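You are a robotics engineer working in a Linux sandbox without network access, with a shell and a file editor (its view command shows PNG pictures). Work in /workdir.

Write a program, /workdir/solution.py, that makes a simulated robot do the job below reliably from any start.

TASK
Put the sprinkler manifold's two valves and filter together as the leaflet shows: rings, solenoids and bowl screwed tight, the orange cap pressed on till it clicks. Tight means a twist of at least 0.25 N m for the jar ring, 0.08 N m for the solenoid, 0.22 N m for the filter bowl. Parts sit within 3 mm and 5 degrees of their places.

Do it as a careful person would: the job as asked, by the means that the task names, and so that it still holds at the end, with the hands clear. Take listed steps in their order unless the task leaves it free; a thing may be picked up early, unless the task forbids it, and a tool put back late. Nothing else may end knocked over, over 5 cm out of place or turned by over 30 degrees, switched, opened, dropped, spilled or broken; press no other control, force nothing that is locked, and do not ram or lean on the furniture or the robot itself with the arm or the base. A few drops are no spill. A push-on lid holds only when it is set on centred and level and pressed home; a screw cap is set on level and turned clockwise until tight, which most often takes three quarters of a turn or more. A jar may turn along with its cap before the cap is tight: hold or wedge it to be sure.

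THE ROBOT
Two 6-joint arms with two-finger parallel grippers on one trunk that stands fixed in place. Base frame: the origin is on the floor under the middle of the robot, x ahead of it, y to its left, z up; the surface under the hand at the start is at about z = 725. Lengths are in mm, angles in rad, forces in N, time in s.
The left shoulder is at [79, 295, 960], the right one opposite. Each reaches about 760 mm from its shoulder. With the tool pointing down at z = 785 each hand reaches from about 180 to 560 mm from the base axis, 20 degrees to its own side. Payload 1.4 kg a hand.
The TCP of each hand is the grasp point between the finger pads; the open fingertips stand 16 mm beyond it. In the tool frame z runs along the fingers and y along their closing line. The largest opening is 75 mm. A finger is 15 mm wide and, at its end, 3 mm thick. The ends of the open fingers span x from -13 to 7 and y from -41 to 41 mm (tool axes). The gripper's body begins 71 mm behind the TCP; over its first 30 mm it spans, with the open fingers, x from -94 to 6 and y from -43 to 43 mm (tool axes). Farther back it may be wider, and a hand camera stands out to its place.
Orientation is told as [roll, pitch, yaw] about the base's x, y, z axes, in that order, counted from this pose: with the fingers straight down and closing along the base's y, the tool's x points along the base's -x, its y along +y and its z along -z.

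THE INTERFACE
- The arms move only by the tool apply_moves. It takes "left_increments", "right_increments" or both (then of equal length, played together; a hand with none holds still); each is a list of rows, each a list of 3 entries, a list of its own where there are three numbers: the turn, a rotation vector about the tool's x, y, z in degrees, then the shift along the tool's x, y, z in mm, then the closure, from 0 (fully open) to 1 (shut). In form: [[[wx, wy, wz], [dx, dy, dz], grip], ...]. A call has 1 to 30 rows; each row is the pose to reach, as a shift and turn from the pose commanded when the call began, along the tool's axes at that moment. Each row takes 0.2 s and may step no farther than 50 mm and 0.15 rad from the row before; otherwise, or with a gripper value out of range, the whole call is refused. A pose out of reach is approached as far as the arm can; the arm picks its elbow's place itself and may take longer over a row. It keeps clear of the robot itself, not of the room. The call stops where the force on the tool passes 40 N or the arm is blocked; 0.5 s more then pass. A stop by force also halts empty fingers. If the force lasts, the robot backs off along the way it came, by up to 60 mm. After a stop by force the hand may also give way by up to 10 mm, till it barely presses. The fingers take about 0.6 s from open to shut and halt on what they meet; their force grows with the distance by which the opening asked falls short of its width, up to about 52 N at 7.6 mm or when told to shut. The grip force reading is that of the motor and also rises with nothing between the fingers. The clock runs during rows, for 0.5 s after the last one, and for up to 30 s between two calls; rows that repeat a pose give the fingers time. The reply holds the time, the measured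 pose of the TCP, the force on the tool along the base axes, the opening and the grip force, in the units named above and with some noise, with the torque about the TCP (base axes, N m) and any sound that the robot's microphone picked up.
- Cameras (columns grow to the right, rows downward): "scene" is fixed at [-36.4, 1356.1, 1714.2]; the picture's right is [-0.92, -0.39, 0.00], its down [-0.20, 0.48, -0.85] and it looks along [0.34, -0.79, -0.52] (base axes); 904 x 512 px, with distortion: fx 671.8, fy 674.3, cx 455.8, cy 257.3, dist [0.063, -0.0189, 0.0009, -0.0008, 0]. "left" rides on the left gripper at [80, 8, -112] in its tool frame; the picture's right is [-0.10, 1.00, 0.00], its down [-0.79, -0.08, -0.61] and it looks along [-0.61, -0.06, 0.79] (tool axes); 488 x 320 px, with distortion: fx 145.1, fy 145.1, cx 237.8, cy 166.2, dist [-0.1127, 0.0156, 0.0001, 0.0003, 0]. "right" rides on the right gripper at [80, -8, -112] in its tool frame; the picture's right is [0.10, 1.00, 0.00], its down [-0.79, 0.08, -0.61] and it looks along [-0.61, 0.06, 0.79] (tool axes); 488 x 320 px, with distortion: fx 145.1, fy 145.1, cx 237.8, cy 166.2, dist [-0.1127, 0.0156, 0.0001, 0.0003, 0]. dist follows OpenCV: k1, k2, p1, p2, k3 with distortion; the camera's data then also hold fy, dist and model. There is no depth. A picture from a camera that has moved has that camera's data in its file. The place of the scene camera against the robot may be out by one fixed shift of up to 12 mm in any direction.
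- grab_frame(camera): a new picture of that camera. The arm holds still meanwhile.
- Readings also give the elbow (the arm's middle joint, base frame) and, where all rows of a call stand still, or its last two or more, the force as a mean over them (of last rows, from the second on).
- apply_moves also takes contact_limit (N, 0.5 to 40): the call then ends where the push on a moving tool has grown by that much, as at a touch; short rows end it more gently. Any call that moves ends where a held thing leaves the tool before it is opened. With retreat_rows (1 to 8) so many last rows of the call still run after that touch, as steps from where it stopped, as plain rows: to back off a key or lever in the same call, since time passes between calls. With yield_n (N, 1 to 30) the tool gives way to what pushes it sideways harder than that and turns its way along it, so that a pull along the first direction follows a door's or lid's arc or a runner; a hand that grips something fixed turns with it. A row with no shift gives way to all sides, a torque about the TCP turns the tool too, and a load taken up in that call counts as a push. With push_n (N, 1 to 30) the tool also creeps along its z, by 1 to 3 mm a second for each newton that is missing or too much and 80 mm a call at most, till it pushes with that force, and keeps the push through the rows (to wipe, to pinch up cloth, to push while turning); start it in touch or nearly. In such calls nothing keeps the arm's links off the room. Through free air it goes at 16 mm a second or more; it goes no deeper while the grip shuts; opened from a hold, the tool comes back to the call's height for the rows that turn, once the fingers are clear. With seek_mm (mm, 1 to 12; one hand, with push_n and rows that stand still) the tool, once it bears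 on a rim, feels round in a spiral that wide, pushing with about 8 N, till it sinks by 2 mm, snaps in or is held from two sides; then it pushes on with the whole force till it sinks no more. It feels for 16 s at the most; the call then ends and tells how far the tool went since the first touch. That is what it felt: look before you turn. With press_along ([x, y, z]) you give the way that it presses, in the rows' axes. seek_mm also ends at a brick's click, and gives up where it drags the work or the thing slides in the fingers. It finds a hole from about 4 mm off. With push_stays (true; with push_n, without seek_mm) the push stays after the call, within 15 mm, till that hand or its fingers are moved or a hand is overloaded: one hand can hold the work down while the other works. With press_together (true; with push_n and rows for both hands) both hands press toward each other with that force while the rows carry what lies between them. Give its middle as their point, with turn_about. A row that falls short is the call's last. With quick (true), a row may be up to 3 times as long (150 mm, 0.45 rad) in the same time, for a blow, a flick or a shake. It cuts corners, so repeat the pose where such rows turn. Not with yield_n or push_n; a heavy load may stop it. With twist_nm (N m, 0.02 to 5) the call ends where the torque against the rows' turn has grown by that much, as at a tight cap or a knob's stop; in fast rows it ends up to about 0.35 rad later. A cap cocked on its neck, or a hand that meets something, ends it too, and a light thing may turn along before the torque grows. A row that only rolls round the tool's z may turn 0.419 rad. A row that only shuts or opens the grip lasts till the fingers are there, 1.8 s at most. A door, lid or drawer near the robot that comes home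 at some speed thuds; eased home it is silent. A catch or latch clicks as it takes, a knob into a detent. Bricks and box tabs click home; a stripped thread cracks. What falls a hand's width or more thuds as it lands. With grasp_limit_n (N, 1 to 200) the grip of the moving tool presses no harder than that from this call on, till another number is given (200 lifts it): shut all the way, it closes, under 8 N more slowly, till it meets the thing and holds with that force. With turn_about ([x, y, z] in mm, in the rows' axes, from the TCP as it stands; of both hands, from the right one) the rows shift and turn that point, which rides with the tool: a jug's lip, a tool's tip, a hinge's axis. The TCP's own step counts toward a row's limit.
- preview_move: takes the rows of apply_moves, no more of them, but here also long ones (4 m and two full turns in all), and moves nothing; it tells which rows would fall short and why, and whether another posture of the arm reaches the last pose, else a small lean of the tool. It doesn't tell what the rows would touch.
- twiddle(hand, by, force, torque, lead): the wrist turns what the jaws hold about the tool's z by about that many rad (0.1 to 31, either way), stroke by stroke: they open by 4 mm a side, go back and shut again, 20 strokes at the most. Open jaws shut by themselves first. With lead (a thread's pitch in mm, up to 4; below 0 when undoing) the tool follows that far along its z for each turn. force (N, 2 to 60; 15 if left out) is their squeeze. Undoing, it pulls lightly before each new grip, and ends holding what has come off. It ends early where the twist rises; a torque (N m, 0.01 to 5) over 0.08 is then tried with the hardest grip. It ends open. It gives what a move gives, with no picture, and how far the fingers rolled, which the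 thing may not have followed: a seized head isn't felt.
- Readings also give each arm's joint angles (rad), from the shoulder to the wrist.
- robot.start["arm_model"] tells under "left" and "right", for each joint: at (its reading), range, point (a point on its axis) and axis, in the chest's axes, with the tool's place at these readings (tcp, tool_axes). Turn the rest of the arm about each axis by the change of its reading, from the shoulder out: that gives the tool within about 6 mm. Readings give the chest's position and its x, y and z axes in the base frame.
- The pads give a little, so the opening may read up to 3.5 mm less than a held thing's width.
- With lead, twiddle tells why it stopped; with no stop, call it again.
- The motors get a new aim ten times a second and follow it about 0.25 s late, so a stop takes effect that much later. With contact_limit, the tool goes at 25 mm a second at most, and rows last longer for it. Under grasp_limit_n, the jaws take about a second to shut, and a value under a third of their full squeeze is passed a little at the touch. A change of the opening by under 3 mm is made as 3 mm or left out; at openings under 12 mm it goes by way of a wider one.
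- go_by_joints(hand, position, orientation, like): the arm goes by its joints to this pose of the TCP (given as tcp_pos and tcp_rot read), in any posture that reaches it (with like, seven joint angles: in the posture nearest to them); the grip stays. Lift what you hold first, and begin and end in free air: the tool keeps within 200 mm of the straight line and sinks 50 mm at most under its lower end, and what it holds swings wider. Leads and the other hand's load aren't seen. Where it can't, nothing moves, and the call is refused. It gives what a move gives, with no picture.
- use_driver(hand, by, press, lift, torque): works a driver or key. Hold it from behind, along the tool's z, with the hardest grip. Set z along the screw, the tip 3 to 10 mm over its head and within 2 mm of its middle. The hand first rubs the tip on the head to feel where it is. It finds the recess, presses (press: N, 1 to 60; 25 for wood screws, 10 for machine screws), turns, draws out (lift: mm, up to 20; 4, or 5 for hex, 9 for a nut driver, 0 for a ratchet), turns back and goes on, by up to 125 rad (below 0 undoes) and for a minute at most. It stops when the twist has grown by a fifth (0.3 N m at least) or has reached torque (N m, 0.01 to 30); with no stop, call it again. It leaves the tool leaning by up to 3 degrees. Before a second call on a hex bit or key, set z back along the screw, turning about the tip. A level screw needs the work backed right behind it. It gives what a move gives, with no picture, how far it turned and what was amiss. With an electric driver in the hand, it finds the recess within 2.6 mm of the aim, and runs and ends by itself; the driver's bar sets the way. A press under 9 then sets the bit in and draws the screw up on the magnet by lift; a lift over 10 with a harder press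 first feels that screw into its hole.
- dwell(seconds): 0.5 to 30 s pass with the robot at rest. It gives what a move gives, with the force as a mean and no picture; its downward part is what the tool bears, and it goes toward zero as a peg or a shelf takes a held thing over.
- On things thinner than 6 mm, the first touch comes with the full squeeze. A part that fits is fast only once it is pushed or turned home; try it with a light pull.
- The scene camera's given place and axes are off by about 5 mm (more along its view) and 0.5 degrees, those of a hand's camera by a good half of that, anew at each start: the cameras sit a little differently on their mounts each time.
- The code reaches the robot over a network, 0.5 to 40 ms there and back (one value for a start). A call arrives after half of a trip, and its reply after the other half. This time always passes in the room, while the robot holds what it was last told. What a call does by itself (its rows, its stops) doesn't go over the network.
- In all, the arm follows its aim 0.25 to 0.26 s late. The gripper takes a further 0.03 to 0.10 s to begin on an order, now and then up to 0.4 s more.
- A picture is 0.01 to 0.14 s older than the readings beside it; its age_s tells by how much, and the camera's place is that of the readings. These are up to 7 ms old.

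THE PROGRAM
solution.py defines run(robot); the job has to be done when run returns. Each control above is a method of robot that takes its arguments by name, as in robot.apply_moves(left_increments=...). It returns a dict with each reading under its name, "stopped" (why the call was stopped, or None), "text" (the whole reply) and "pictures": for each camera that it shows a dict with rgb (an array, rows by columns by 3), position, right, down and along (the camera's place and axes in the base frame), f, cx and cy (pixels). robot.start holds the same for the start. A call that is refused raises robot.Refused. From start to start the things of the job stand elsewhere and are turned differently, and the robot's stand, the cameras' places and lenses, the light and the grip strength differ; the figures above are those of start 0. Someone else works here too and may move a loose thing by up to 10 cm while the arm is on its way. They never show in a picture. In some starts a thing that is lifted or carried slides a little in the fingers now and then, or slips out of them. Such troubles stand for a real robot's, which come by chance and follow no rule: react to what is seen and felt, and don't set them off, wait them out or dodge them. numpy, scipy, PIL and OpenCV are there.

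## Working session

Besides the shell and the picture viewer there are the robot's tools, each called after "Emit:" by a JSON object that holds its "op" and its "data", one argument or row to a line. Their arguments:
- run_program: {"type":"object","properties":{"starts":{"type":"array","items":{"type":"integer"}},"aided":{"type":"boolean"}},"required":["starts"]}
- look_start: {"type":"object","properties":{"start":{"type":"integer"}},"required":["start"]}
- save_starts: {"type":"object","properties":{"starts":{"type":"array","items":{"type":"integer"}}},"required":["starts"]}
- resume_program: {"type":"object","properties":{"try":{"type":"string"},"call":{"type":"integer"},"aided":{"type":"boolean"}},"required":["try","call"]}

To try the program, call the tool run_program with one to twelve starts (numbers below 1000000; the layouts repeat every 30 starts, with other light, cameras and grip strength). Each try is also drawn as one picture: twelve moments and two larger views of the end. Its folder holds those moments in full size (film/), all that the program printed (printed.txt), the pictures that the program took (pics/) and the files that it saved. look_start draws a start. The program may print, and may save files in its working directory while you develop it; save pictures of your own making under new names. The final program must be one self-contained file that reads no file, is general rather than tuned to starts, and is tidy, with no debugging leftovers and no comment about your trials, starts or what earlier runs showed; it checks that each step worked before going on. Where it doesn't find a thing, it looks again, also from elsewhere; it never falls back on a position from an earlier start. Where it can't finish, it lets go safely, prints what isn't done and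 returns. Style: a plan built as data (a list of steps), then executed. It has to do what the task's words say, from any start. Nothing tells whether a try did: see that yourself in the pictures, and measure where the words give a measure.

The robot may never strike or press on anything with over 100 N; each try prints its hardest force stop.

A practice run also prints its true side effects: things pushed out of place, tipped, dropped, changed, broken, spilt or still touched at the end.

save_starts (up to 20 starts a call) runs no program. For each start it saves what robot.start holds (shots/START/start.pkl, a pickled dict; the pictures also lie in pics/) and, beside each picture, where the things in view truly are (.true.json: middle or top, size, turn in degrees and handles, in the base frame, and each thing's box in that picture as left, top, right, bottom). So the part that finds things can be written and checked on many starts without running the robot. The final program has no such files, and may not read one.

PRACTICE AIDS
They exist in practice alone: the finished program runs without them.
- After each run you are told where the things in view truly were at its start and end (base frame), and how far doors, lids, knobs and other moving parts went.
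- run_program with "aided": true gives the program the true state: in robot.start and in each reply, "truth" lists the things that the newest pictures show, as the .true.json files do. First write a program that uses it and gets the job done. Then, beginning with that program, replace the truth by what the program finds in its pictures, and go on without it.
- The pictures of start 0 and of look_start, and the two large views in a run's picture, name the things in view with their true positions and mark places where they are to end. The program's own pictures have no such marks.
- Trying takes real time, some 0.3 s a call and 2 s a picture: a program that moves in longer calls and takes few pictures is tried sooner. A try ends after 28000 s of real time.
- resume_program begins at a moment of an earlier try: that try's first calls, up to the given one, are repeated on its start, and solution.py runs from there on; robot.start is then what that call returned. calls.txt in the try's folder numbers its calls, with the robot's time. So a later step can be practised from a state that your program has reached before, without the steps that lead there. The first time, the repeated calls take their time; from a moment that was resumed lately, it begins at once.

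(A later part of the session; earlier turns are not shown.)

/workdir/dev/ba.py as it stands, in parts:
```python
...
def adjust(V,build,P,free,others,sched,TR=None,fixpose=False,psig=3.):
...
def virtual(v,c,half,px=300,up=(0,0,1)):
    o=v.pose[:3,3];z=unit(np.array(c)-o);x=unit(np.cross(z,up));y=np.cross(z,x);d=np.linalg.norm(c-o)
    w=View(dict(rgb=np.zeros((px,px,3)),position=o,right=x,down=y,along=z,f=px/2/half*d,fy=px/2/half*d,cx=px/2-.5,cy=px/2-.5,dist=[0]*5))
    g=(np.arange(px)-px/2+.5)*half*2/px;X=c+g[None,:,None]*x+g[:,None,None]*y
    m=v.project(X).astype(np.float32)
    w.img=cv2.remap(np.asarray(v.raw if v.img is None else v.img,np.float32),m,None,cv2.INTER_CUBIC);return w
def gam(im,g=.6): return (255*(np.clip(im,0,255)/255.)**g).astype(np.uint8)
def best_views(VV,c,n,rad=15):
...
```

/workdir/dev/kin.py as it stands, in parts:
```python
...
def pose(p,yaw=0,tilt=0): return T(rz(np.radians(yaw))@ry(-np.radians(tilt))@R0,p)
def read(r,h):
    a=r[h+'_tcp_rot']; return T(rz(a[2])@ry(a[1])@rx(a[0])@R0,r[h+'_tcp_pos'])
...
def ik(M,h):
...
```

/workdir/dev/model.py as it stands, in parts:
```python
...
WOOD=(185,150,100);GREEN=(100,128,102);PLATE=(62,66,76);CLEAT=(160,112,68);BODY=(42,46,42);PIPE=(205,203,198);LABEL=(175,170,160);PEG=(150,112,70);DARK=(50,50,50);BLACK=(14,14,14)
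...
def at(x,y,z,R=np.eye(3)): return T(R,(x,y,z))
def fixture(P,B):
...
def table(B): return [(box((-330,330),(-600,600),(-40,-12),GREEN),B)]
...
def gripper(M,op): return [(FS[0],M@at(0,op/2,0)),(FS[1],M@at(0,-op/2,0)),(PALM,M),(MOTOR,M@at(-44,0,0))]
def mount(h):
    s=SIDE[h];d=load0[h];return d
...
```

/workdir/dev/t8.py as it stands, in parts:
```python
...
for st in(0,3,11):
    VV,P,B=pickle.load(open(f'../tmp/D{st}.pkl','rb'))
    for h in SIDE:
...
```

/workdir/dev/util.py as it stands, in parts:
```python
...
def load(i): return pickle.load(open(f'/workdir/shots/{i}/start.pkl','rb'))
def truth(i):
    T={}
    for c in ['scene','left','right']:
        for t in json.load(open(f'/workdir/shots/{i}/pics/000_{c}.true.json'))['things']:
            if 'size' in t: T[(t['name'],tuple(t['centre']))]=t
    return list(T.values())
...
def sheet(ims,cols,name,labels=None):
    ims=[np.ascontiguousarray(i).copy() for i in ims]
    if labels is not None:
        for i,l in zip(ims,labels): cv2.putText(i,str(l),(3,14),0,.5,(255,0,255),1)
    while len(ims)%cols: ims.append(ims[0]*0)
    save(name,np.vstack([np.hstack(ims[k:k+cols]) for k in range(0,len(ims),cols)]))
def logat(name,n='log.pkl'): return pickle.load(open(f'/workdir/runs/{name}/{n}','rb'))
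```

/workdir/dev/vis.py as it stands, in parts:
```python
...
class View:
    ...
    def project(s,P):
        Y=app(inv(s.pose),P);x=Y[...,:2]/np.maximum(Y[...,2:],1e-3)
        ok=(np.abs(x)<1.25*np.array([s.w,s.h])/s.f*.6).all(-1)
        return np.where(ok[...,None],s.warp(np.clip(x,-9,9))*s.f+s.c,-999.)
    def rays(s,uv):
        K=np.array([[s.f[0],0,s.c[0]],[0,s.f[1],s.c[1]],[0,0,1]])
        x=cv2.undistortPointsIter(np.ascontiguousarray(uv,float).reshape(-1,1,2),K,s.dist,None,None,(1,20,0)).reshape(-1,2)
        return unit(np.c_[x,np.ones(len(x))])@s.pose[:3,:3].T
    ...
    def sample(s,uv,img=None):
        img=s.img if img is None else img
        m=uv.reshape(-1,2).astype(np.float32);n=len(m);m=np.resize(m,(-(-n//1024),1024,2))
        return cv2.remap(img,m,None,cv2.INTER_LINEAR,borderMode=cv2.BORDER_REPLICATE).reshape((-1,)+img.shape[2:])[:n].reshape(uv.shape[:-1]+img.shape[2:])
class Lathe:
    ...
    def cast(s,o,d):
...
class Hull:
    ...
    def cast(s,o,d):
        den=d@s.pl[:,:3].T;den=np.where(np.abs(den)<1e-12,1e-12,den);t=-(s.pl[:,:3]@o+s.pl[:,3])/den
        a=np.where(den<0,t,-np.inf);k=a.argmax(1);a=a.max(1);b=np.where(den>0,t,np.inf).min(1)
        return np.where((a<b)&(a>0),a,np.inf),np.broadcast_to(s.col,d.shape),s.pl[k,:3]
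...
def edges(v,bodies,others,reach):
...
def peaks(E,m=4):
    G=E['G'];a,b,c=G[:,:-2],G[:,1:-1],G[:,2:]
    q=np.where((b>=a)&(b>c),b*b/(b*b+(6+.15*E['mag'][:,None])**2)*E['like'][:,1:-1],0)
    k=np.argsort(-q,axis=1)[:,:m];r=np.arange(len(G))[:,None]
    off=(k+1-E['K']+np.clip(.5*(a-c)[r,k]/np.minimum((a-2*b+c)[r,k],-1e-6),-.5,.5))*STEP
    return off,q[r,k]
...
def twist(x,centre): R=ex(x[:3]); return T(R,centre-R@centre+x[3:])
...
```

View /workdir/tmp/p1.png

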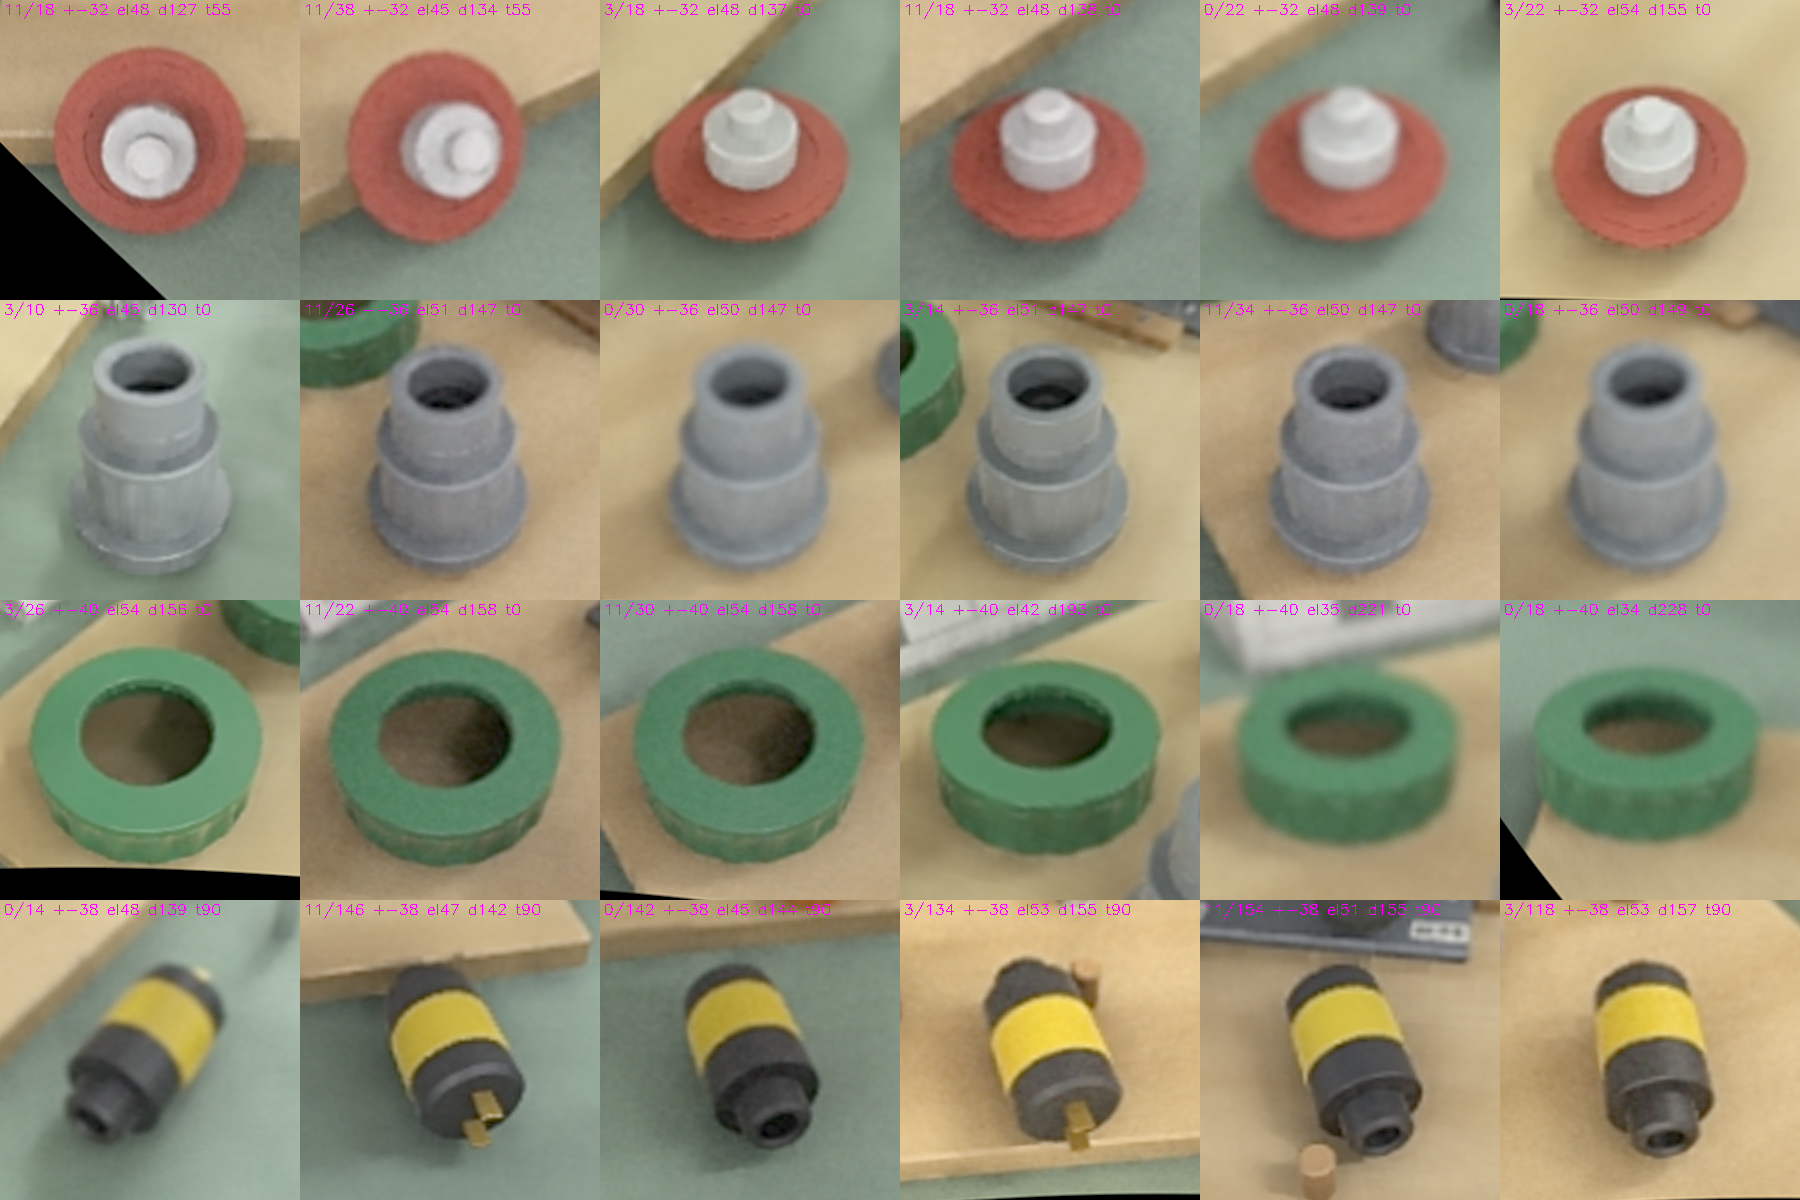

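View /workdir/tmp/a.png

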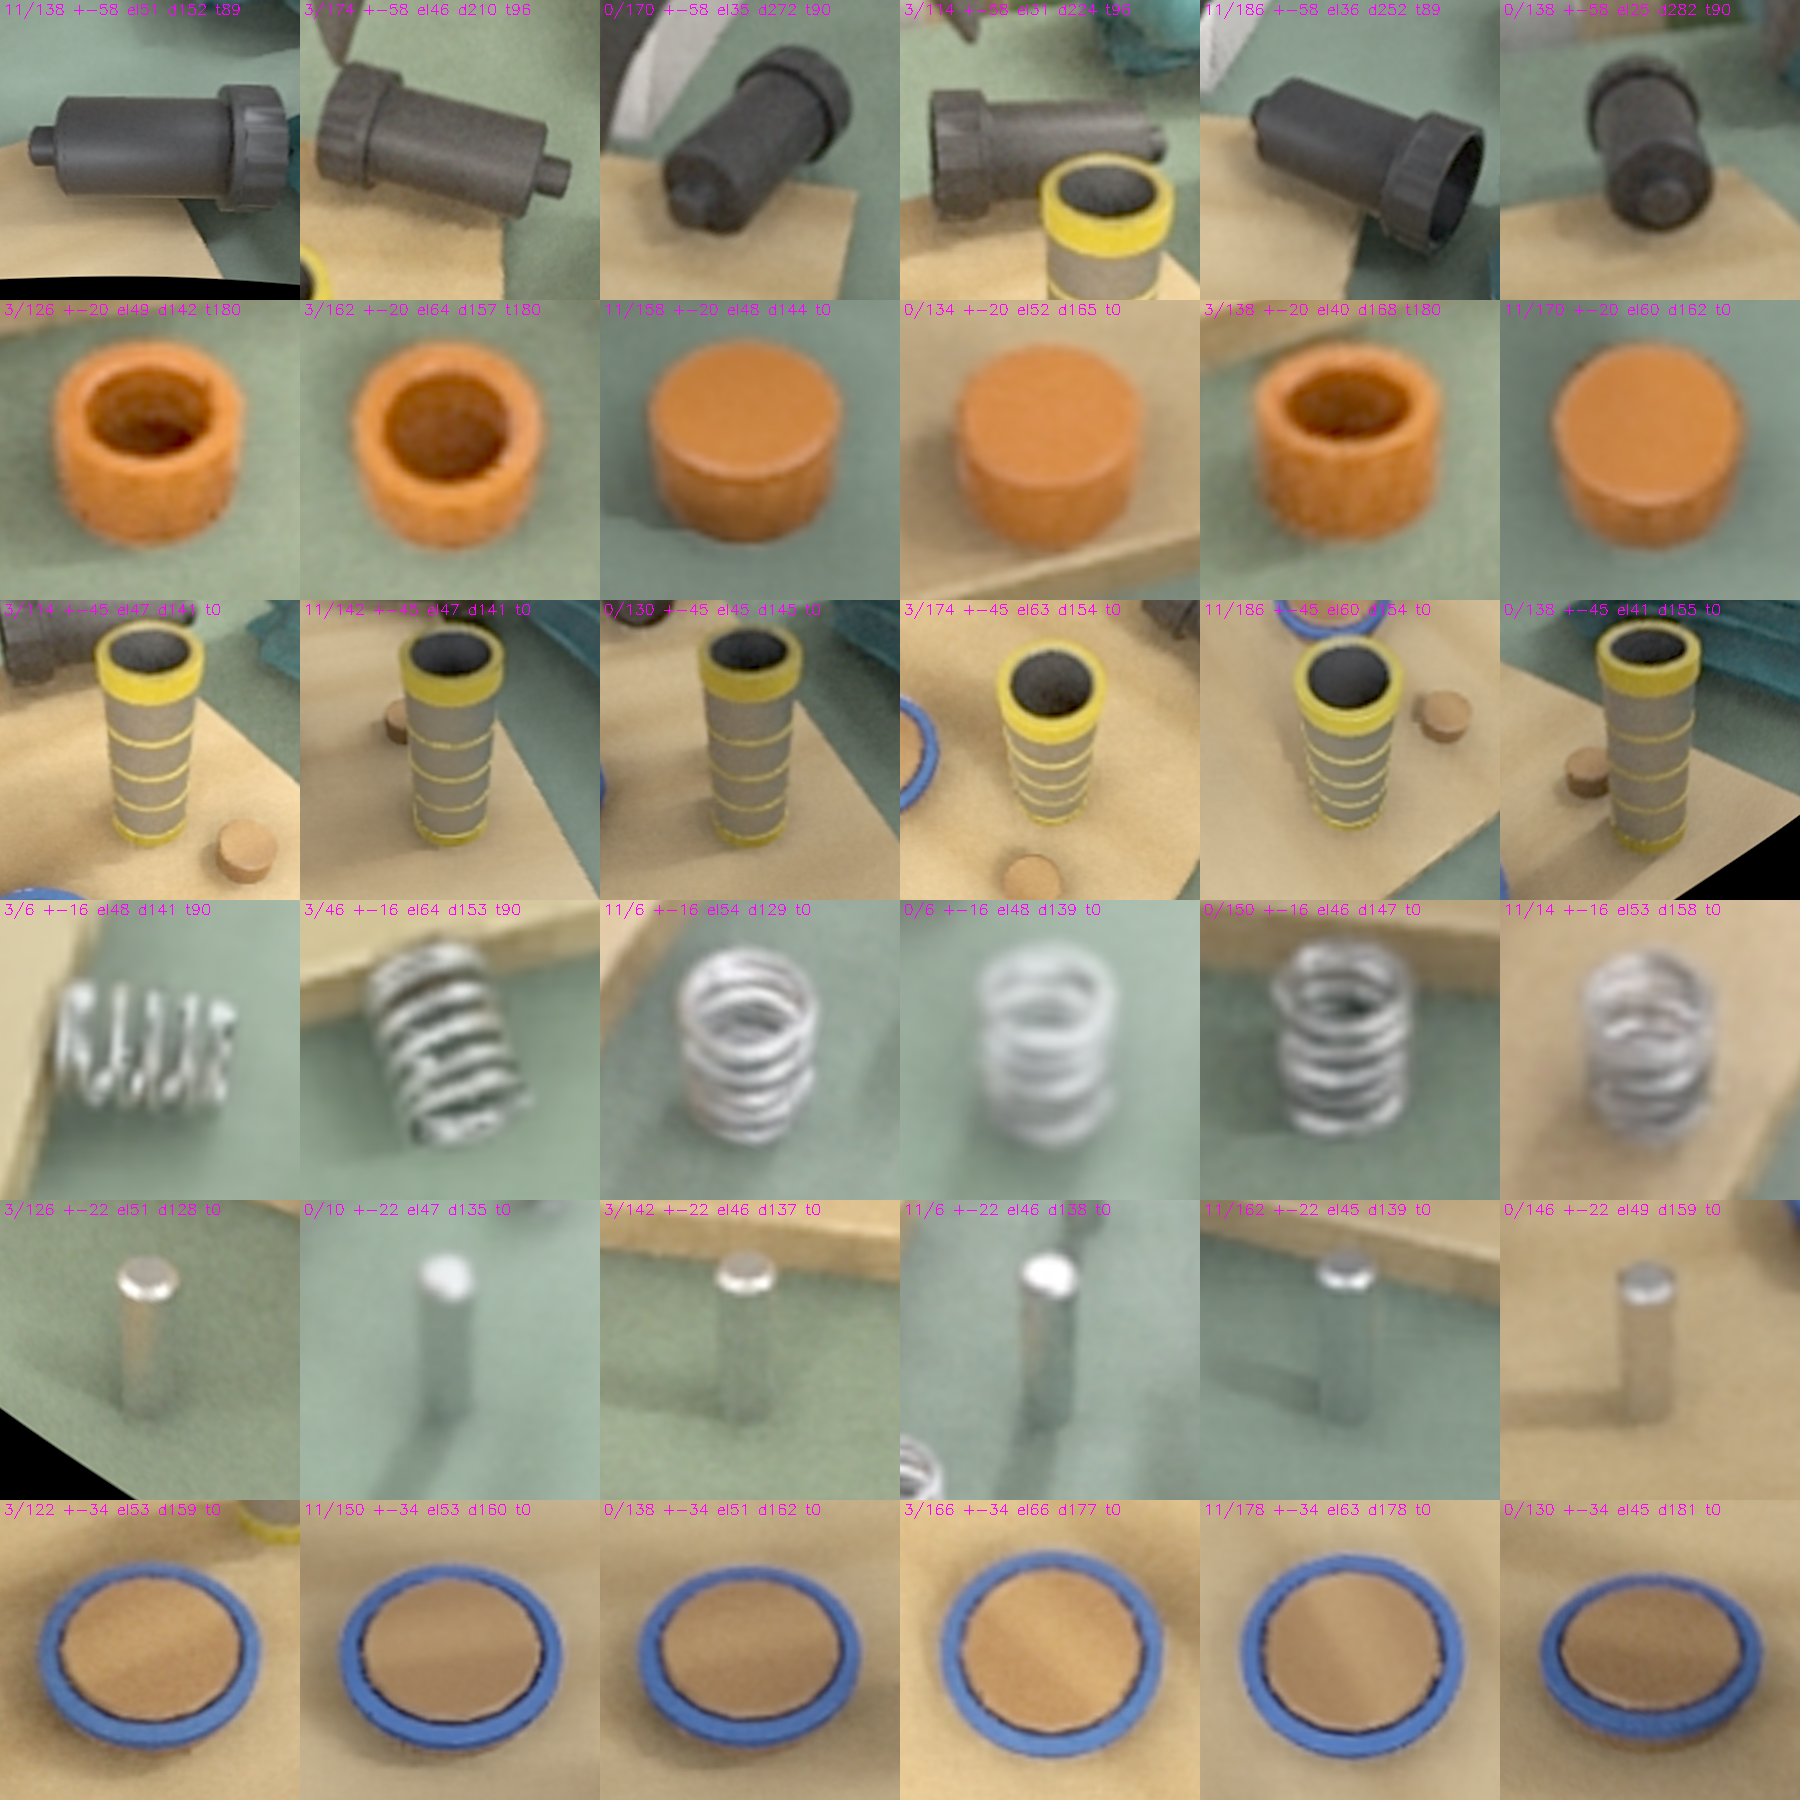

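```bash
cd /workdir/dev; cat > t10.py <<'E'
from ba import *
import sys
D={st:pickle.load(open(f'../tmp/D{st}.pkl','rb')) for st in(0,3,11)}
# white balance against wood + table
for st,(VV,P,B) in D.items():
    F=fixture(P,B)+table(B);out=[]
    for v in VV:
        uv=np.stack(np.meshgrid(np.arange(4,v.w,8.),np.arange(4,v.h,8.)),-1).reshape(-1,2)
        G=gripper(v.pose@inv(mount(v.hand)),v.op);d=v.rays(uv);t,col,who=cast(F+G,v.pose[:3,3],d);c=v.sample(uv,v.raw.astype(np.float32))
        X=v.pose[:3,3]+d*np.minimum(t,1e4)[:,None]-B[:3,3]
        w=np.median(c[who==0],0);g=np.median(c[(who==len(F)-1)&(X[:,0]<100)&(X[:,0]>-260)&(abs(X[:,1])<330)],0)
        out.append(np.r_[w,g]);v.img=v.raw*(np.array(WOOD)/w).astype(np.float32)
    out=np.array(out)
    for h in SIDE:
        k=[v.hand==h for v in VV];print(st,h,np.nanmedian(out[k],0),np.nanstd(out[k],0),np.nanmedian(out[k][:,3:]/out[k][:,:3],0)*WOOD)
RED=(165,52,42);WHITE=(200,200,195);GREY=(105,108,112);RG=(42,100,55);BLK=(36,36,36);YEL=(200,165,25);MESH=(105,95,78);OR=(205,95,25);BLUE=(40,75,145);DK=(20,20,20)
M={'diaphragm':(dict(pr=9,z0=8,z1=11,R=21,hr=10,z2=19,sr=4.5,H=26),lambda p:[(0,0,WHITE),(p.pr,0),(p.pr,p.z0,RED),(p.R,p.z0),(p.R,p.z1),(p.hr,p.z1,WHITE),(p.hr,p.z2),(p.sr,p.z2),(p.sr,p.H),(0,p.H)]),
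'bonnet':(dict(R=21,z0=4,br=17,z1=28,nr=12,H=46,ir=8,z2=36),lambda p:[(0,0,GREY),(p.R,0),(p.R,p.z0),(p.br,p.z0),(p.br,p.z1),(p.nr,p.z1),(p.nr,p.H),(p.ir,p.H,(50,52,55)),(p.ir,p.z2,DK),(0,p.z2)]),
'jar ring':(dict(R=29.5,H=18,ir=17.5,z0=15),lambda p:[(25,0,RG),(p.R,0),(p.R,p.H),(p.ir,p.H),(p.ir,p.z0,DK),(25,p.z0),(25,0)]),
'solenoid':(dict(sr=7.5,z0=9,R=13,z1=23,z2=41,z3=47,b=0.,ir=4.3),lambda p:[(0,5,BLACK),(p.ir,5),(p.ir,p.b,BLK),(p.sr,p.b),(p.sr,p.z0),(p.R,p.z0),(p.R,p.z1,YEL),(p.R,p.z2,BLK),(p.R,p.z3),(0,p.z3)]),
'filter screen':(dict(R=13,z0=6,mr=12,z1=64,H=70,ir=10.5),lambda p:[(p.ir,0,YEL),(p.R,0),(p.R,p.z0),(p.mr,p.z0,MESH),(p.mr,p.z1,YEL),(p.R,p.z1),(p.R,p.H),(p.ir,p.H,BLK),(p.ir,0)]),
'filter bowl':(dict(b=0.,R=24.5,z0=20,br=19,z1=76,tr=12,z2=81,nr=7,H=91,ir=20.5),lambda p:[(0,30,BLACK),(p.ir,15),(p.ir,p.b,BLK),(p.R,p.b),(p.R,p.z0),(p.br,p.z0),(p.br,p.z1),(p.tr,p.z2),(p.nr,p.z2),(p.nr,p.H),(0,p.H)]),
'flush cap':(dict(R=12,H=15,ir=7.5,z0=11),lambda p:[(0,p.z0,(110,45,5)),(p.ir,p.z0),(p.ir,0,OR),(p.R,0),(p.R,p.H),(0,p.H)]),
'gasket':(dict(R=25,H=4,ir=21),lambda p:[(p.ir,0,BLUE),(p.R,0),(p.R,p.H),(p.ir,p.H),(p.ir,0)])}
from types import SimpleNamespace as NS
def tpose(t):
    R=rz(np.radians(t['yaw']))@ry(np.radians(t['tilt']));return T(R,t['centre'])@at(0,0,-t['size'][2]/2)
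ims=[]
for name in sys.argv[1:]:
  P0,prof=M[name]
  for st,(VV,Pf,B) in D.items():
    for t in truth(st):
        if t['name']!=name: continue
        c=np.array(t['centre']);V=best_views(VV,c,10,t['size'][0]*.4);F=fixture(Pf,B)[:1]+table(B)
        lying=t['tilt']>10 and t['tilt']<170
        def build(P):
            Mx=twist(np.array([P['a']/30,P['b_']/30,P['c']/30,P['x'],P['y'],P['z']]),c)@M0
            return [(Lathe(prof(NS(**P))),Mx)]
        M0=tpose(t)
        if lying:
            best=[]
            for az in range(0,360,15):
                M0=tpose(dict(t,yaw=az));b=build(dict(P0,a=0,b_=0,c=0,x=0,y=0,z=0));sc=0
                for v in V[:3]:
                    E=edges(v,b,F,3)
                    if E is not None: sc+=(peaks(E)[1][:,0]*E['w']).sum()
                best.append((sc,az))
            M0=tpose(dict(t,yaw=max(best)[1]));print('yaw',t['yaw'],max(best)[1])
        P=dict(P0,a=0,b_=0,c=0,x=0,y=0,z=0);fr=['x','y']+(['z','a','b_','c'] if lying else [])
        import io,contextlib
        with contextlib.redirect_stdout(io.StringIO()):
            P=adjust(V,build,P,fr,lambda i,v:F,[(6,1),(4,1)],fixpose=True)
            P=adjust(V,build,P,fr+[k for k in P0 if not(lying and k in('z2',) and name=='solenoid')],lambda i,v:F,[(4,1),(3,1),(3,1),(3,1)],fixpose=True,psig=1.)
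        print(name,st,t['tilt'],' '.join(f'{k}={x:.1f}' for k,x in P.items()))
        for v in V[:2]:
            w=virtual(v,c,max(t['size'])*.7,300);im=gam(w.img)
            for u,p,ww in zip(w.project(v.E['P']),v.E['p'],v.E['w']): cv2.circle(im,tuple(np.round(u*16).astype(int)),16,(0,255,0) if p>.3*ww else (255,0,255),-1,cv2.LINE_AA,4)
            ims.append(im)
sheet(ims[::2][:24],6,'a' if 'bonnet' in sys.argv else 'b')
E
export OMP_NUM_THREADS=1; python t10.py diaphragm bonnet 'jar ring' gasket > ../tmp/o0 2>&1 & python t10.py solenoid 'filter screen' 'filter bowl' 'flush cap' > ../tmp/o1 2>&1; wait; grep -v Warn ../tmp/o0 | grep -v '^ '; tail -n +7 ../tmp/o1 | grep -v '^ '
```

```text
0 left [185.  156.  113.  114.  133.5 108. ] [17.97 16.7  14.93 35.29 11.32 15.45] [124.7  135.58 116.59]
0 right [149. 121.  78.  89.  97.  82.] [ 8.18  6.7   4.31  8.79 12.23 10.25] [108.8  120.98 102.79]
3 left [185.  164.  112.  142.  163.  140.5] [10.54 10.99  9.99 26.56 28.39 27.23] [140.56 146.7  122.17]
3 right [193.5 153.   91.  107.5 119.   89. ] [10.85  8.69  5.87  9.4   9.94  8.24] [104.77 118.52  98.4 ]
11 left [174. 142.  96.  90. 103.  90.] [15.46 13.4  10.07 13.24 14.86 13.08] [101.87 115.3   98.07]
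11 right [152.   126.    84.    60.75  60.    51.25] [10.76  9.58  6.88 12.49 20.28 17.44] [69.37 71.04 56.68]
diaphragm 0 0 pr=9.0 z0=7.2 z1=10.3 R=21.1 hr=9.8 z2=19.0 sr=4.5 H=25.4 a=0.0 b_=0.0 c=0.0 x=0.9 y=-0.5 z=0.0
diaphragm 0 0 pr=10.1 z0=7.5 z1=10.6 R=20.6 hr=9.8 z2=19.0 sr=4.6 H=25.6 a=0.0 b_=0.0 c=0.0 x=0.4 y=0.2 z=0.0
diaphragm 3 0 pr=6.7 z0=8.1 z1=11.5 R=21.1 hr=9.6 z2=19.6 sr=4.6 H=26.2 a=0.0 b_=0.0 c=0.0 x=0.1 y=0.3 z=0.0
diaphragm 3 0 pr=9.9 z0=8.1 z1=10.7 R=20.9 hr=9.6 z2=19.2 sr=4.7 H=25.7 a=0.0 b_=0.0 c=0.0 x=-0.1 y=0.4 z=0.0
yaw -161.0 180
diaphragm 11 55 pr=8.8 z0=9.9 z1=10.3 R=21.2 hr=9.3 z2=19.9 sr=4.3 H=26.5 a=0.3 b_=0.3 c=0.2 x=1.1 y=0.3 z=-0.7
diaphragm 11 0 pr=9.6 z0=7.4 z1=11.1 R=20.8 hr=9.5 z2=19.8 sr=4.5 H=26.4 a=0.0 b_=0.0 c=0.0 x=0.1 y=0.6 z=0.0
bonnet 0 0 R=20.7 z0=6.4 br=16.4 z1=27.9 nr=12.6 H=45.4 ir=8.0 z2=37.2 a=0.0 b_=0.0 c=0.0 x=0.1 y=0.0 z=0.0
bonnet 0 0 R=20.7 z0=6.3 br=16.4 z1=28.3 nr=13.2 H=45.6 ir=8.0 z2=37.0 a=0.0 b_=0.0 c=0.0 x=0.3 y=0.2 z=0.0
bonnet 3 0 R=20.7 z0=7.4 br=16.1 z1=29.6 nr=12.5 H=47.1 ir=8.4 z2=38.0 a=0.0 b_=0.0 c=0.0 x=-0.1 y=0.8 z=0.0
bonnet 3 0 R=21.0 z0=6.0 br=16.3 z1=28.3 nr=12.4 H=45.5 ir=8.3 z2=36.6 a=0.0 b_=0.0 c=0.0 x=0.5 y=0.1 z=0.0
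bonnet 11 0 R=20.7 z0=6.7 br=16.1 z1=28.4 nr=12.7 H=45.9 ir=8.3 z2=37.3 a=0.0 b_=0.0 c=0.0 x=-0.5 y=0.3 z=0.0
bonnet 11 0 R=21.1 z0=5.8 br=16.3 z1=28.3 nr=12.0 H=45.4 ir=8.3 z2=36.4 a=0.0 b_=0.0 c=0.0 x=0.3 y=0.3 z=0.0
jar ring 0 0 R=29.4 H=16.6 ir=16.1 z0=19.2 a=0.0 b_=0.0 c=0.0 x=1.3 y=0.5 z=0.0
jar ring 0 0 R=29.2 H=16.2 ir=16.4 z0=18.1 a=0.0 b_=0.0 c=0.0 x=0.9 y=-0.2 z=0.0
jar ring 3 0 R=29.4 H=17.4 ir=17.0 z0=16.8 a=0.0 b_=0.0 c=0.0 x=1.0 y=0.3 z=0.0
jar ring 3 0 R=29.4 H=17.2 ir=16.7 z0=16.9 a=0.0 b_=0.0 c=0.0 x=0.8 y=0.0 z=0.0
jar ring 11 0 R=29.4 H=16.9 ir=16.9 z0=16.5 a=0.0 b_=0.0 c=0.0 x=0.7 y=0.3 z=0.0
jar ring 11 0 R=29.5 H=16.8 ir=16.9 z0=20.2 a=0.0 b_=0.0 c=0.0 x=0.6 y=0.3 z=0.0
gasket 0 0 R=25.2 H=3.5 ir=20.4 a=0.0 b_=0.0 c=0.0 x=1.0 y=-0.1 z=0.0
gasket 3 0 R=25.1 H=3.9 ir=20.4 a=0.0 b_=0.0 c=0.0 x=0.6 y=-0.2 z=0.0
gasket 11 0 R=25.1 H=3.5 ir=20.3 a=0.0 b_=0.0 c=0.0 x=0.6 y=-0.1 z=0.0
0 left [185.  156.  113.  114.  133.5 108. ] [17.97 16.7  14.93 35.29 11.32 15.45] [124.7  135.58 116.59]
0 right [149. 121.  78.  89.  97.  82.] [ 8.18  6.7   4.31  8.79 12.23 10.25] [108.8  120.98 102.79]
3 left [185.  164.  112.  142.  163.  140.5] [10.54 10.99  9.99 26.56 28.39 27.23] [140.56 146.7  122.17]
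3 right [193.5 153.   91.  107.5 119.   89. ] [10.85  8.69  5.87  9.4   9.94  8.24] [104.77 118.52  98.4 ]
11 left [174. 142.  96.  90. 103.  90.] [15.46 13.4  10.07 13.24 14.86 13.08] [101.87 115.3   98.07]
11 right [152.   126.    84.    60.75  60.    51.25] [10.76  9.58  6.88 12.49 20.28 17.44] [69.37 71.04 56.68]
yaw -179.0 270
solenoid 0 90 sr=7.3 z0=12.6 R=12.4 z1=24.2 z2=41.0 z3=49.5 b=4.0 ir=4.5 a=-0.1 b_=0.4 c=0.6 x=0.6 y=3.4 z=0.7
yaw -83.0 0
solenoid 0 90 sr=7.4 z0=12.7 R=12.7 z1=24.5 z2=41.0 z3=50.2 b=3.6 ir=6.6 a=0.1 b_=0.4 c=3.5 x=-3.9 y=-0.1 z=0.5
yaw -163.0 195
solenoid 3 90 sr=7.2 z0=13.3 R=12.5 z1=24.7 z2=41.0 z3=50.9 b=4.9 ir=4.3 a=0.1 b_=-0.8 c=-2.1 x=4.0 y=1.0 z=0.6
yaw 0.0 330
solenoid 3 90 sr=7.7 z0=12.1 R=12.5 z1=24.4 z2=41.0 z3=49.3 b=3.9 ir=4.5 a=0.2 b_=-0.1 c=2.9 x=-3.1 y=1.5 z=0.4
yaw -67.0 30
solenoid 11 90 sr=7.7 z0=12.2 R=12.5 z1=24.4 z2=41.0 z3=50.0 b=4.1 ir=4.6 a=0.5 b_=0.8 c=-3.5 x=-3.5 y=-1.9 z=-0.4
yaw -83.0 180
solenoid 11 90 sr=7.4 z0=13.1 R=12.6 z1=24.8 z2=41.0 z3=50.5 b=4.6 ir=4.2 a=0.2 b_=-0.2 c=3.6 x=3.5 y=0.9 z=1.0
filter screen 0 0 R=12.6 z0=8.2 mr=12.4 z1=63.2 H=69.9 ir=9.8 a=0.0 b_=0.0 c=0.0 x=0.4 y=0.1 z=0.0
filter screen 3 0 R=12.7 z0=7.7 mr=12.3 z1=63.0 H=69.8 ir=9.9 a=0.0 b_=0.0 c=0.0 x=0.4 y=-0.3 z=0.0
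filter screen 11 0 R=12.5 z0=8.0 mr=12.3 z1=63.2 H=70.0 ir=9.9 a=0.0 b_=0.0 c=0.0 x=0.0 y=0.2 z=0.0
yaw -18.0 165
filter bowl 0 90 b=0.5 R=24.0 z0=17.4 br=19.0 z1=75.7 tr=12.5 z2=83.9 nr=6.2 H=90.8 ir=20.5 a=0.1 b_=-0.1 c=-0.4 x=-1.8 y=0.3 z=1.1
yaw -103.0 255
filter bowl 3 96 b=0.2 R=24.0 z0=17.9 br=18.8 z1=78.5 tr=15.0 z2=78.8 nr=7.7 H=90.4 ir=22.0 a=-0.5 b_=0.3 c=0.9 x=0.5 y=-1.1 z=-0.4
yaw -23.0 60
filter bowl 11 89 b=0.5 R=23.7 z0=18.0 br=18.9 z1=78.4 tr=14.7 z2=79.8 nr=7.6 H=90.5 ir=22.1 a=-0.2 b_=-0.1 c=3.7 x=1.3 y=-0.9 z=0.0
flush cap 0 0 R=11.8 H=15.2 ir=7.5 z0=11.0 a=0.0 b_=0.0 c=0.0 x=0.3 y=0.4 z=0.0
flush cap 3 180 R=11.9 H=13.2 ir=8.1 z0=12.3 a=0.0 b_=0.0 c=0.0 x=-0.0 y=-0.1 z=0.0
flush cap 11 0 R=11.6 H=15.2 ir=7.5 z0=11.0 a=0.0 b_=0.0 c=0.0 x=0.3 y=0.5 z=0.0
```

```bash
cd /workdir/dev; cat > t11.py <<'E'
from util import *
from kin import *
np.set_printoptions(precision=1)
for run in['006_start0','006_start11']:
  L=logat(run);prev=None;n=0
  for i,e in enumerate(L):
    if e['call']=='apply_moves' and 'left_increments' in e['args']:
        a=ik(read(e,'left'),'left');c=ik(e['cmd']['left'],'left')
        if prev is not None and len(e['args']['left_increments'])==1:
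            n+=1
            if n>8 and n<36: print(i,'move',(a-prev)*1e3,'err',(c-a)*1e3,e['left_wrist_force'],e['left_moment'])
        prev=a
E
python t11.py
```

```text
37 move [ -0.5  16.6  23.  -39.4   0.2   0.4] err [ -0.5   1.7   6.8 -10.6   1.1  -0.8] [1.4, -0.3, 3.6] [0.03, 0.08, 0.02]
39 move [  0.7 -16.9 -20.2  37.   -0.3  -0.7] err [-1.2 -3.6 -0.8  2.5  1.3 -0.1] [2.7, -0.2, -3.5] [-0.04, -0.06, 0.01]
45 move [ -0.4   0.6  63.4 -59.6  -0.6   0.5] err [ 0.1  2.3  3.3 -3.5  3.9 -0.9] [7.8, -0.3, 0.7] [-0.06, 0.05, 0.01]
47 move [  0.1  10.2 -69.8  60.9   0.3   0.2] err [ 0.  -2.4  2.7  0.3  3.6 -1.1] [-6.7, 0.9, -1.7] [-0.01, -0.05, -0.03]
77 move [ -0.8   7.2  43.8 -51.1  -0.    0.8] err [  1.2  -9.4  25.  -17.7  -3.   -0.9] [1.8, -0.6, 1.1] [0.0, 0.02, -0.02]
81 move [-38.6   2.4  -1.1  -3.1  -2.6   0.5] err [-0.   2.9 -2.5  1.3 -0.4 -5.5] [3.6, -1.3, -0.2] [0.05, 0.02, -0.01]
83 move [-40.9  -0.2   5.6  -7.4  -0.7  -3.5] err [ 0.8  3.1 -8.2  8.7  0.4 -2. ] [5.6, -2.9, -0.1] [0.01, 0.08, 0.03]
84 move [40.3  1.   1.6  2.4  0.4  0.9] err [ 0.5  2.1 -9.8  6.3 -0.  -2.9] [7.3, -3.4, -0.7] [0.0, 0.02, -0.04]
86 move [ 0.8 37.2 -6.4  4.3  0.5 -0.8] err [-0.3  4.9 -3.3  2.  -0.6 -2.1] [-3.1, 2.8, 0.5] [0.02, 0.04, 0.01]
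87 move [ -0.3 -34.    6.4  -5.4  -1.2  -1.1] err [ 0.  -1.1 -9.8  7.4  0.6 -1. ] [6.1, -2.3, -2.5] [-0.03, -0.02, -0.01]
89 move [ -0.1 -41.7   0.2  -0.7   1.5   0.9] err [  0.1   0.6 -10.    8.1  -0.9  -1.9] [-1.6, 2.0, -2.0] [-0.04, -0.02, 0.0]
90 move [ 0.5 33.6 -7.   8.4  1.2  0.6] err [-0.4  7.  -2.9 -0.3 -2.1 -2.5] [-2.1, 0.8, 1.4] [0.03, 0.01, 0.01]
92 move [-0.6 -0.4 46.1 -5.6 -1.6 -1.5] err [ 0.2  7.3 -9.   5.3 -0.5 -1. ] [-0.4, -0.4, 1.9] [0.04, 0.04, -0.02]
93 move [ -0.8   6.3 -50.3   7.8   1.4   0.9] err [ 1.   1.   1.3 -2.6 -1.9 -1.9] [-2.4, 2.1, 0.2] [-0.03, 0.02, -0.02]
95 move [  0.3  -0.3 -33.8  -3.    0.5   0.3] err [ 0.7  1.3 -5.   0.4 -2.4 -2.2] [-7.4, 2.9, -0.6] [-0.02, 0.0, 0.0]
96 move [-0.6 -0.7 29.7  4.   1.5  0.1] err [ 1.3  2.   5.3 -3.5 -3.9 -2.3] [3.7, -1.2, 0.0] [-0.02, -0.01, -0.03]
98 move [ 1.1 -0.7 11.2 29.7 -1.4 -1.3] err [ 0.2  2.8 -5.9  6.8 -2.6 -1. ] [8.1, -4.3, -0.3] [0.01, 0.06, 0.0]
99 move [  1.9   2.2  -9.1 -22.   -2.8  -0. ] err [ -1.7   0.5   3.2 -11.2   0.2  -1. ] [-1.4, 0.2, 1.0] [0.06, 0.06, -0.01]
101 move [ -0.5  -0.2  -0.3 -41.7   2.3   2.4] err [-1.3  0.7  3.6 -9.5 -2.  -3.5] [3.1, -1.2, 0.4] [0.03, 0.03, 0.05]
102 move [-0.7 -1.5  8.8 21.7  0.5 -2.3] err [-0.5  2.2 -5.2  8.8 -2.5 -1.1] [0.3, -1.6, 0.1] [0.0, -0.02, 0.01]
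104 move [  1.2   4.  -10.4  11.   28.9   0.3] err [-1.7 -1.9  5.2 -2.2  8.6 -1.4] [-9.7, 2.7, 0.5] [-0.04, -0.03, -0.02]
105 move [ -1.4  -0.6  -0.3   2.  -23.4  -0.4] err [-0.3 -1.3  5.5 -4.2 -8.  -1. ] [-5.9, 2.8, 0.5] [0.0, -0.04, 0.01]
107 move [  1.2   0.    5.2  -3.  -43.4   0.4] err [-1.5 -1.4  0.3 -1.1 -4.6 -1.4] [-8.1, 3.9, 0.6] [0.0, -0.1, 0.04]
108 move [-1.2 -2.8  5.  -4.7 31.3 -0.4] err [-0.3  1.5 -4.7  3.6  4.1 -1. ] [-1.6, 0.7, 1.1] [-0.01, 0.03, -0.05]
110 move [ 0.9  2.4 -6.1  4.   0.1 34. ] err [-1.2 -0.9  1.4 -0.3  4.   5. ] [2.8, -1.4, 1.1] [0.04, 0.02, -0.02]
111 move [ -0.4  -0.5   2.5  -1.6   6.  -28. ] err [-0.8 -0.4 -1.1  1.2 -2.  -7. ] [-0.3, -0.6, 0.5] [0.03, 0.02, 0.08]
113 move [  0.6   0.8   1.3  -1.7  -0.8 -42.9] err [-1.4 -1.2 -2.4  3.  -1.2 -4.1] [-8.2, 2.6, -0.3] [-0.05, -0.01, 0.06]
31 move [ -1.1  -1.4 -46.9  40.7   0.2   1.5] err [ 0.4 -0.2 -1.4  9.  -0.1  1.3] [5.0, 0.4, 1.3] [0.04, -0.06, -0.05]
33 move [  0.5  18.3  24.1 -48.1  -1.   -0.5] err [-3.   3.   0.4 -6.6  0.7  0.1] [-2.0, -2.1, 1.9] [0.04, 0.07, 0.06]
35 move [  0.5 -19.9 -18.4  38.1   0.3   0.5] err [-3.4 -4.6 -3.8  5.4  0.4 -0.4] [3.6, 0.7, -3.3] [0.07, -0.05, 0.04]
45 move [ -1.2  21.1  20.  -35.5  -0.7  -0.3] err [ 1.4  6.7 -2.9 -5.   4.5  2.4] [-5.8, -0.7, 0.9] [-0.06, 0.05, 0.0]
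47 move [ -1.9 -11.  -21.1  33.6   2.4   2. ] err [  3.2  -0.4 -12.2   9.9   2.1   0.3] [2.2, 0.1, -2.9] [-0.03, -0.03, -0.04]
49 move [  1.2  14.1  32.1 -39.5  -1.    0.5] err [ 3.7  2.1  1.  -5.1  1.3 -4.5] [-0.6, -0.1, 1.7] [-0.07, 0.05, 0.02]
51 move [  0.6  -7.  -31.7  42.2  -0.1   0.3] err [ 3.1 -3.2 -4.9  2.5  1.4 -4.8] [-0.5, -0.7, -3.2] [-0.04, -0.07, -0.01]
57 move [  1.4  20.1  22.  -37.   -1.4  -0. ] err [-1.7  6.1  0.5 -3.5  1.7 -3.7] [0.2, -0.8, 2.2] [0.03, 0.08, 0.04]
59 move [ -1.7 -19.2 -19.9  40.2   1.6  -0. ] err [ 0.   0.5 -6.8  8.4  0.1 -3.6] [-1.2, 0.3, -2.6] [-0.03, -0.09, -0.02]
77 move [  1.7   7.2  32.7 -46.9  -0.   -2.7] err [ -0.9  11.1 -13.8   6.7  -3.    3.6] [-0.3, 0.0, 0.9] [0.0, 0.04, -0.01]
79 move [ -0.7  -8.6 -31.1  45.7   0.    0.7] err [ -0.3   5.9 -18.3  10.4  -3.    2.9] [3.9, -1.2, -1.7] [-0.01, -0.11, -0.09]
89 move [-37.2  -0.2  -3.7  -3.1   2.5  -3.3] err [ 0.2  2.9  3.2 -4.5  0.1 -4.9] [-3.7, 2.3, 0.7] [-0.05, -0.02, 0.01]
91 move [-39.9  -0.8   6.1  -4.3   0.8  -2.2] err [ 0.1  3.7 -2.9 -0.2 -0.7 -2.7] [-0.1, -0.5, 1.3] [0.0, 0.0, 0.06]
92 move [41.   1.8 -2.8  4.1 -2.  -2.2] err [-0.9  1.9 -0.1 -4.2  1.4 -0.5] [-2.6, 1.7, -0.5] [0.01, 0.05, 0.05]
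94 move [-0.3 37.2 -0.2 -3.1  2.3  1. ] err [-0.5  4.6  0.1 -1.1 -0.9 -1.6] [-6.2, 2.6, 1.1] [-0.01, -0.01, 0.03]
95 move [ -0.3 -30.3  -2.4   1.7   0.2  -0.6] err [-0.2 -5.   2.5 -2.8 -1.2 -0.9] [2.4, -1.2, -1.9] [-0.06, -0.02, 0.0]
97 move [  1.8 -42.9   1.7   1.2  -0.7   0.9] err [-2.  -2.1  0.8 -4.1 -0.5 -1.9] [7.7, -3.2, -1.6] [0.04, 0.04, 0.03]
98 move [-1.5 31.2  1.5 -3.8  3.6  0.5] err [-0.6  6.7 -0.7 -0.3 -4.1 -2.3] [-3.7, 0.7, 2.4] [0.01, 0.07, 0.02]
100 move [-0.6  4.7 33.1  2.3 -2.2 -1.8] err [ 0.   2.   6.2 -2.6 -1.9 -0.6] [2.4, -1.9, 2.0] [0.03, 0.04, -0.01]
101 move [  1.4   0.7 -32.7  -2.   -2.3   1.1] err [-1.4  1.2 -1.1 -0.6  0.3 -1.6] [-0.9, 0.2, -1.0] [0.03, 0.01, -0.02]
103 move [ -0.4  -0.1 -41.   -0.    1.5   1.1] err [-0.9  1.3 -0.1 -0.6 -1.2 -2.7] [-6.3, 2.7, -0.4] [-0.02, -0.07, 0.03]
104 move [-0.6 -0.2 40.  -0.8 -0.3 -1.8] err [-0.4  1.5 -0.1  0.2 -0.9 -1. ] [-5.2, 1.7, -1.0] [-0.03, -0.02, 0.05]
106 move [-0.8  0.1  3.4 29.5 -0.7 -0. ] err [ 0.5  1.4 -3.5 10.7 -0.2 -0.9] [1.3, -0.3, -1.5] [-0.04, -0.05, 0.01]
107 move [  0.7  -1.4   6.8 -33.4   0.4   1.5] err [ -0.2   2.8 -10.3   4.1  -0.5  -2.4] [2.1, -0.6, 0.0] [0.02, 0.06, 0.01]
109 move [  0.4   2.4  -7.8 -25.6  -0.3  -1.1] err [ -0.6   0.4  -2.5 -10.3  -0.2  -1.3] [-0.8, -0.2, 0.3] [0.02, 0.09, 0.0]
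110 move [-2.1 -0.8  1.9 22.9  0.5 -0.4] err [ 1.4  1.2 -4.4  6.8 -0.7 -0.9] [-0.7, -0.1, -1.3] [-0.05, -0.04, -0.02]
112 move [ 2.   1.4 -4.8  6.7 33.6 -1.5] err [-0.6 -0.1  0.4  0.1  5.6  0.7] [-3.3, 1.8, 0.8] [-0.02, 0.0, 0.0]
```

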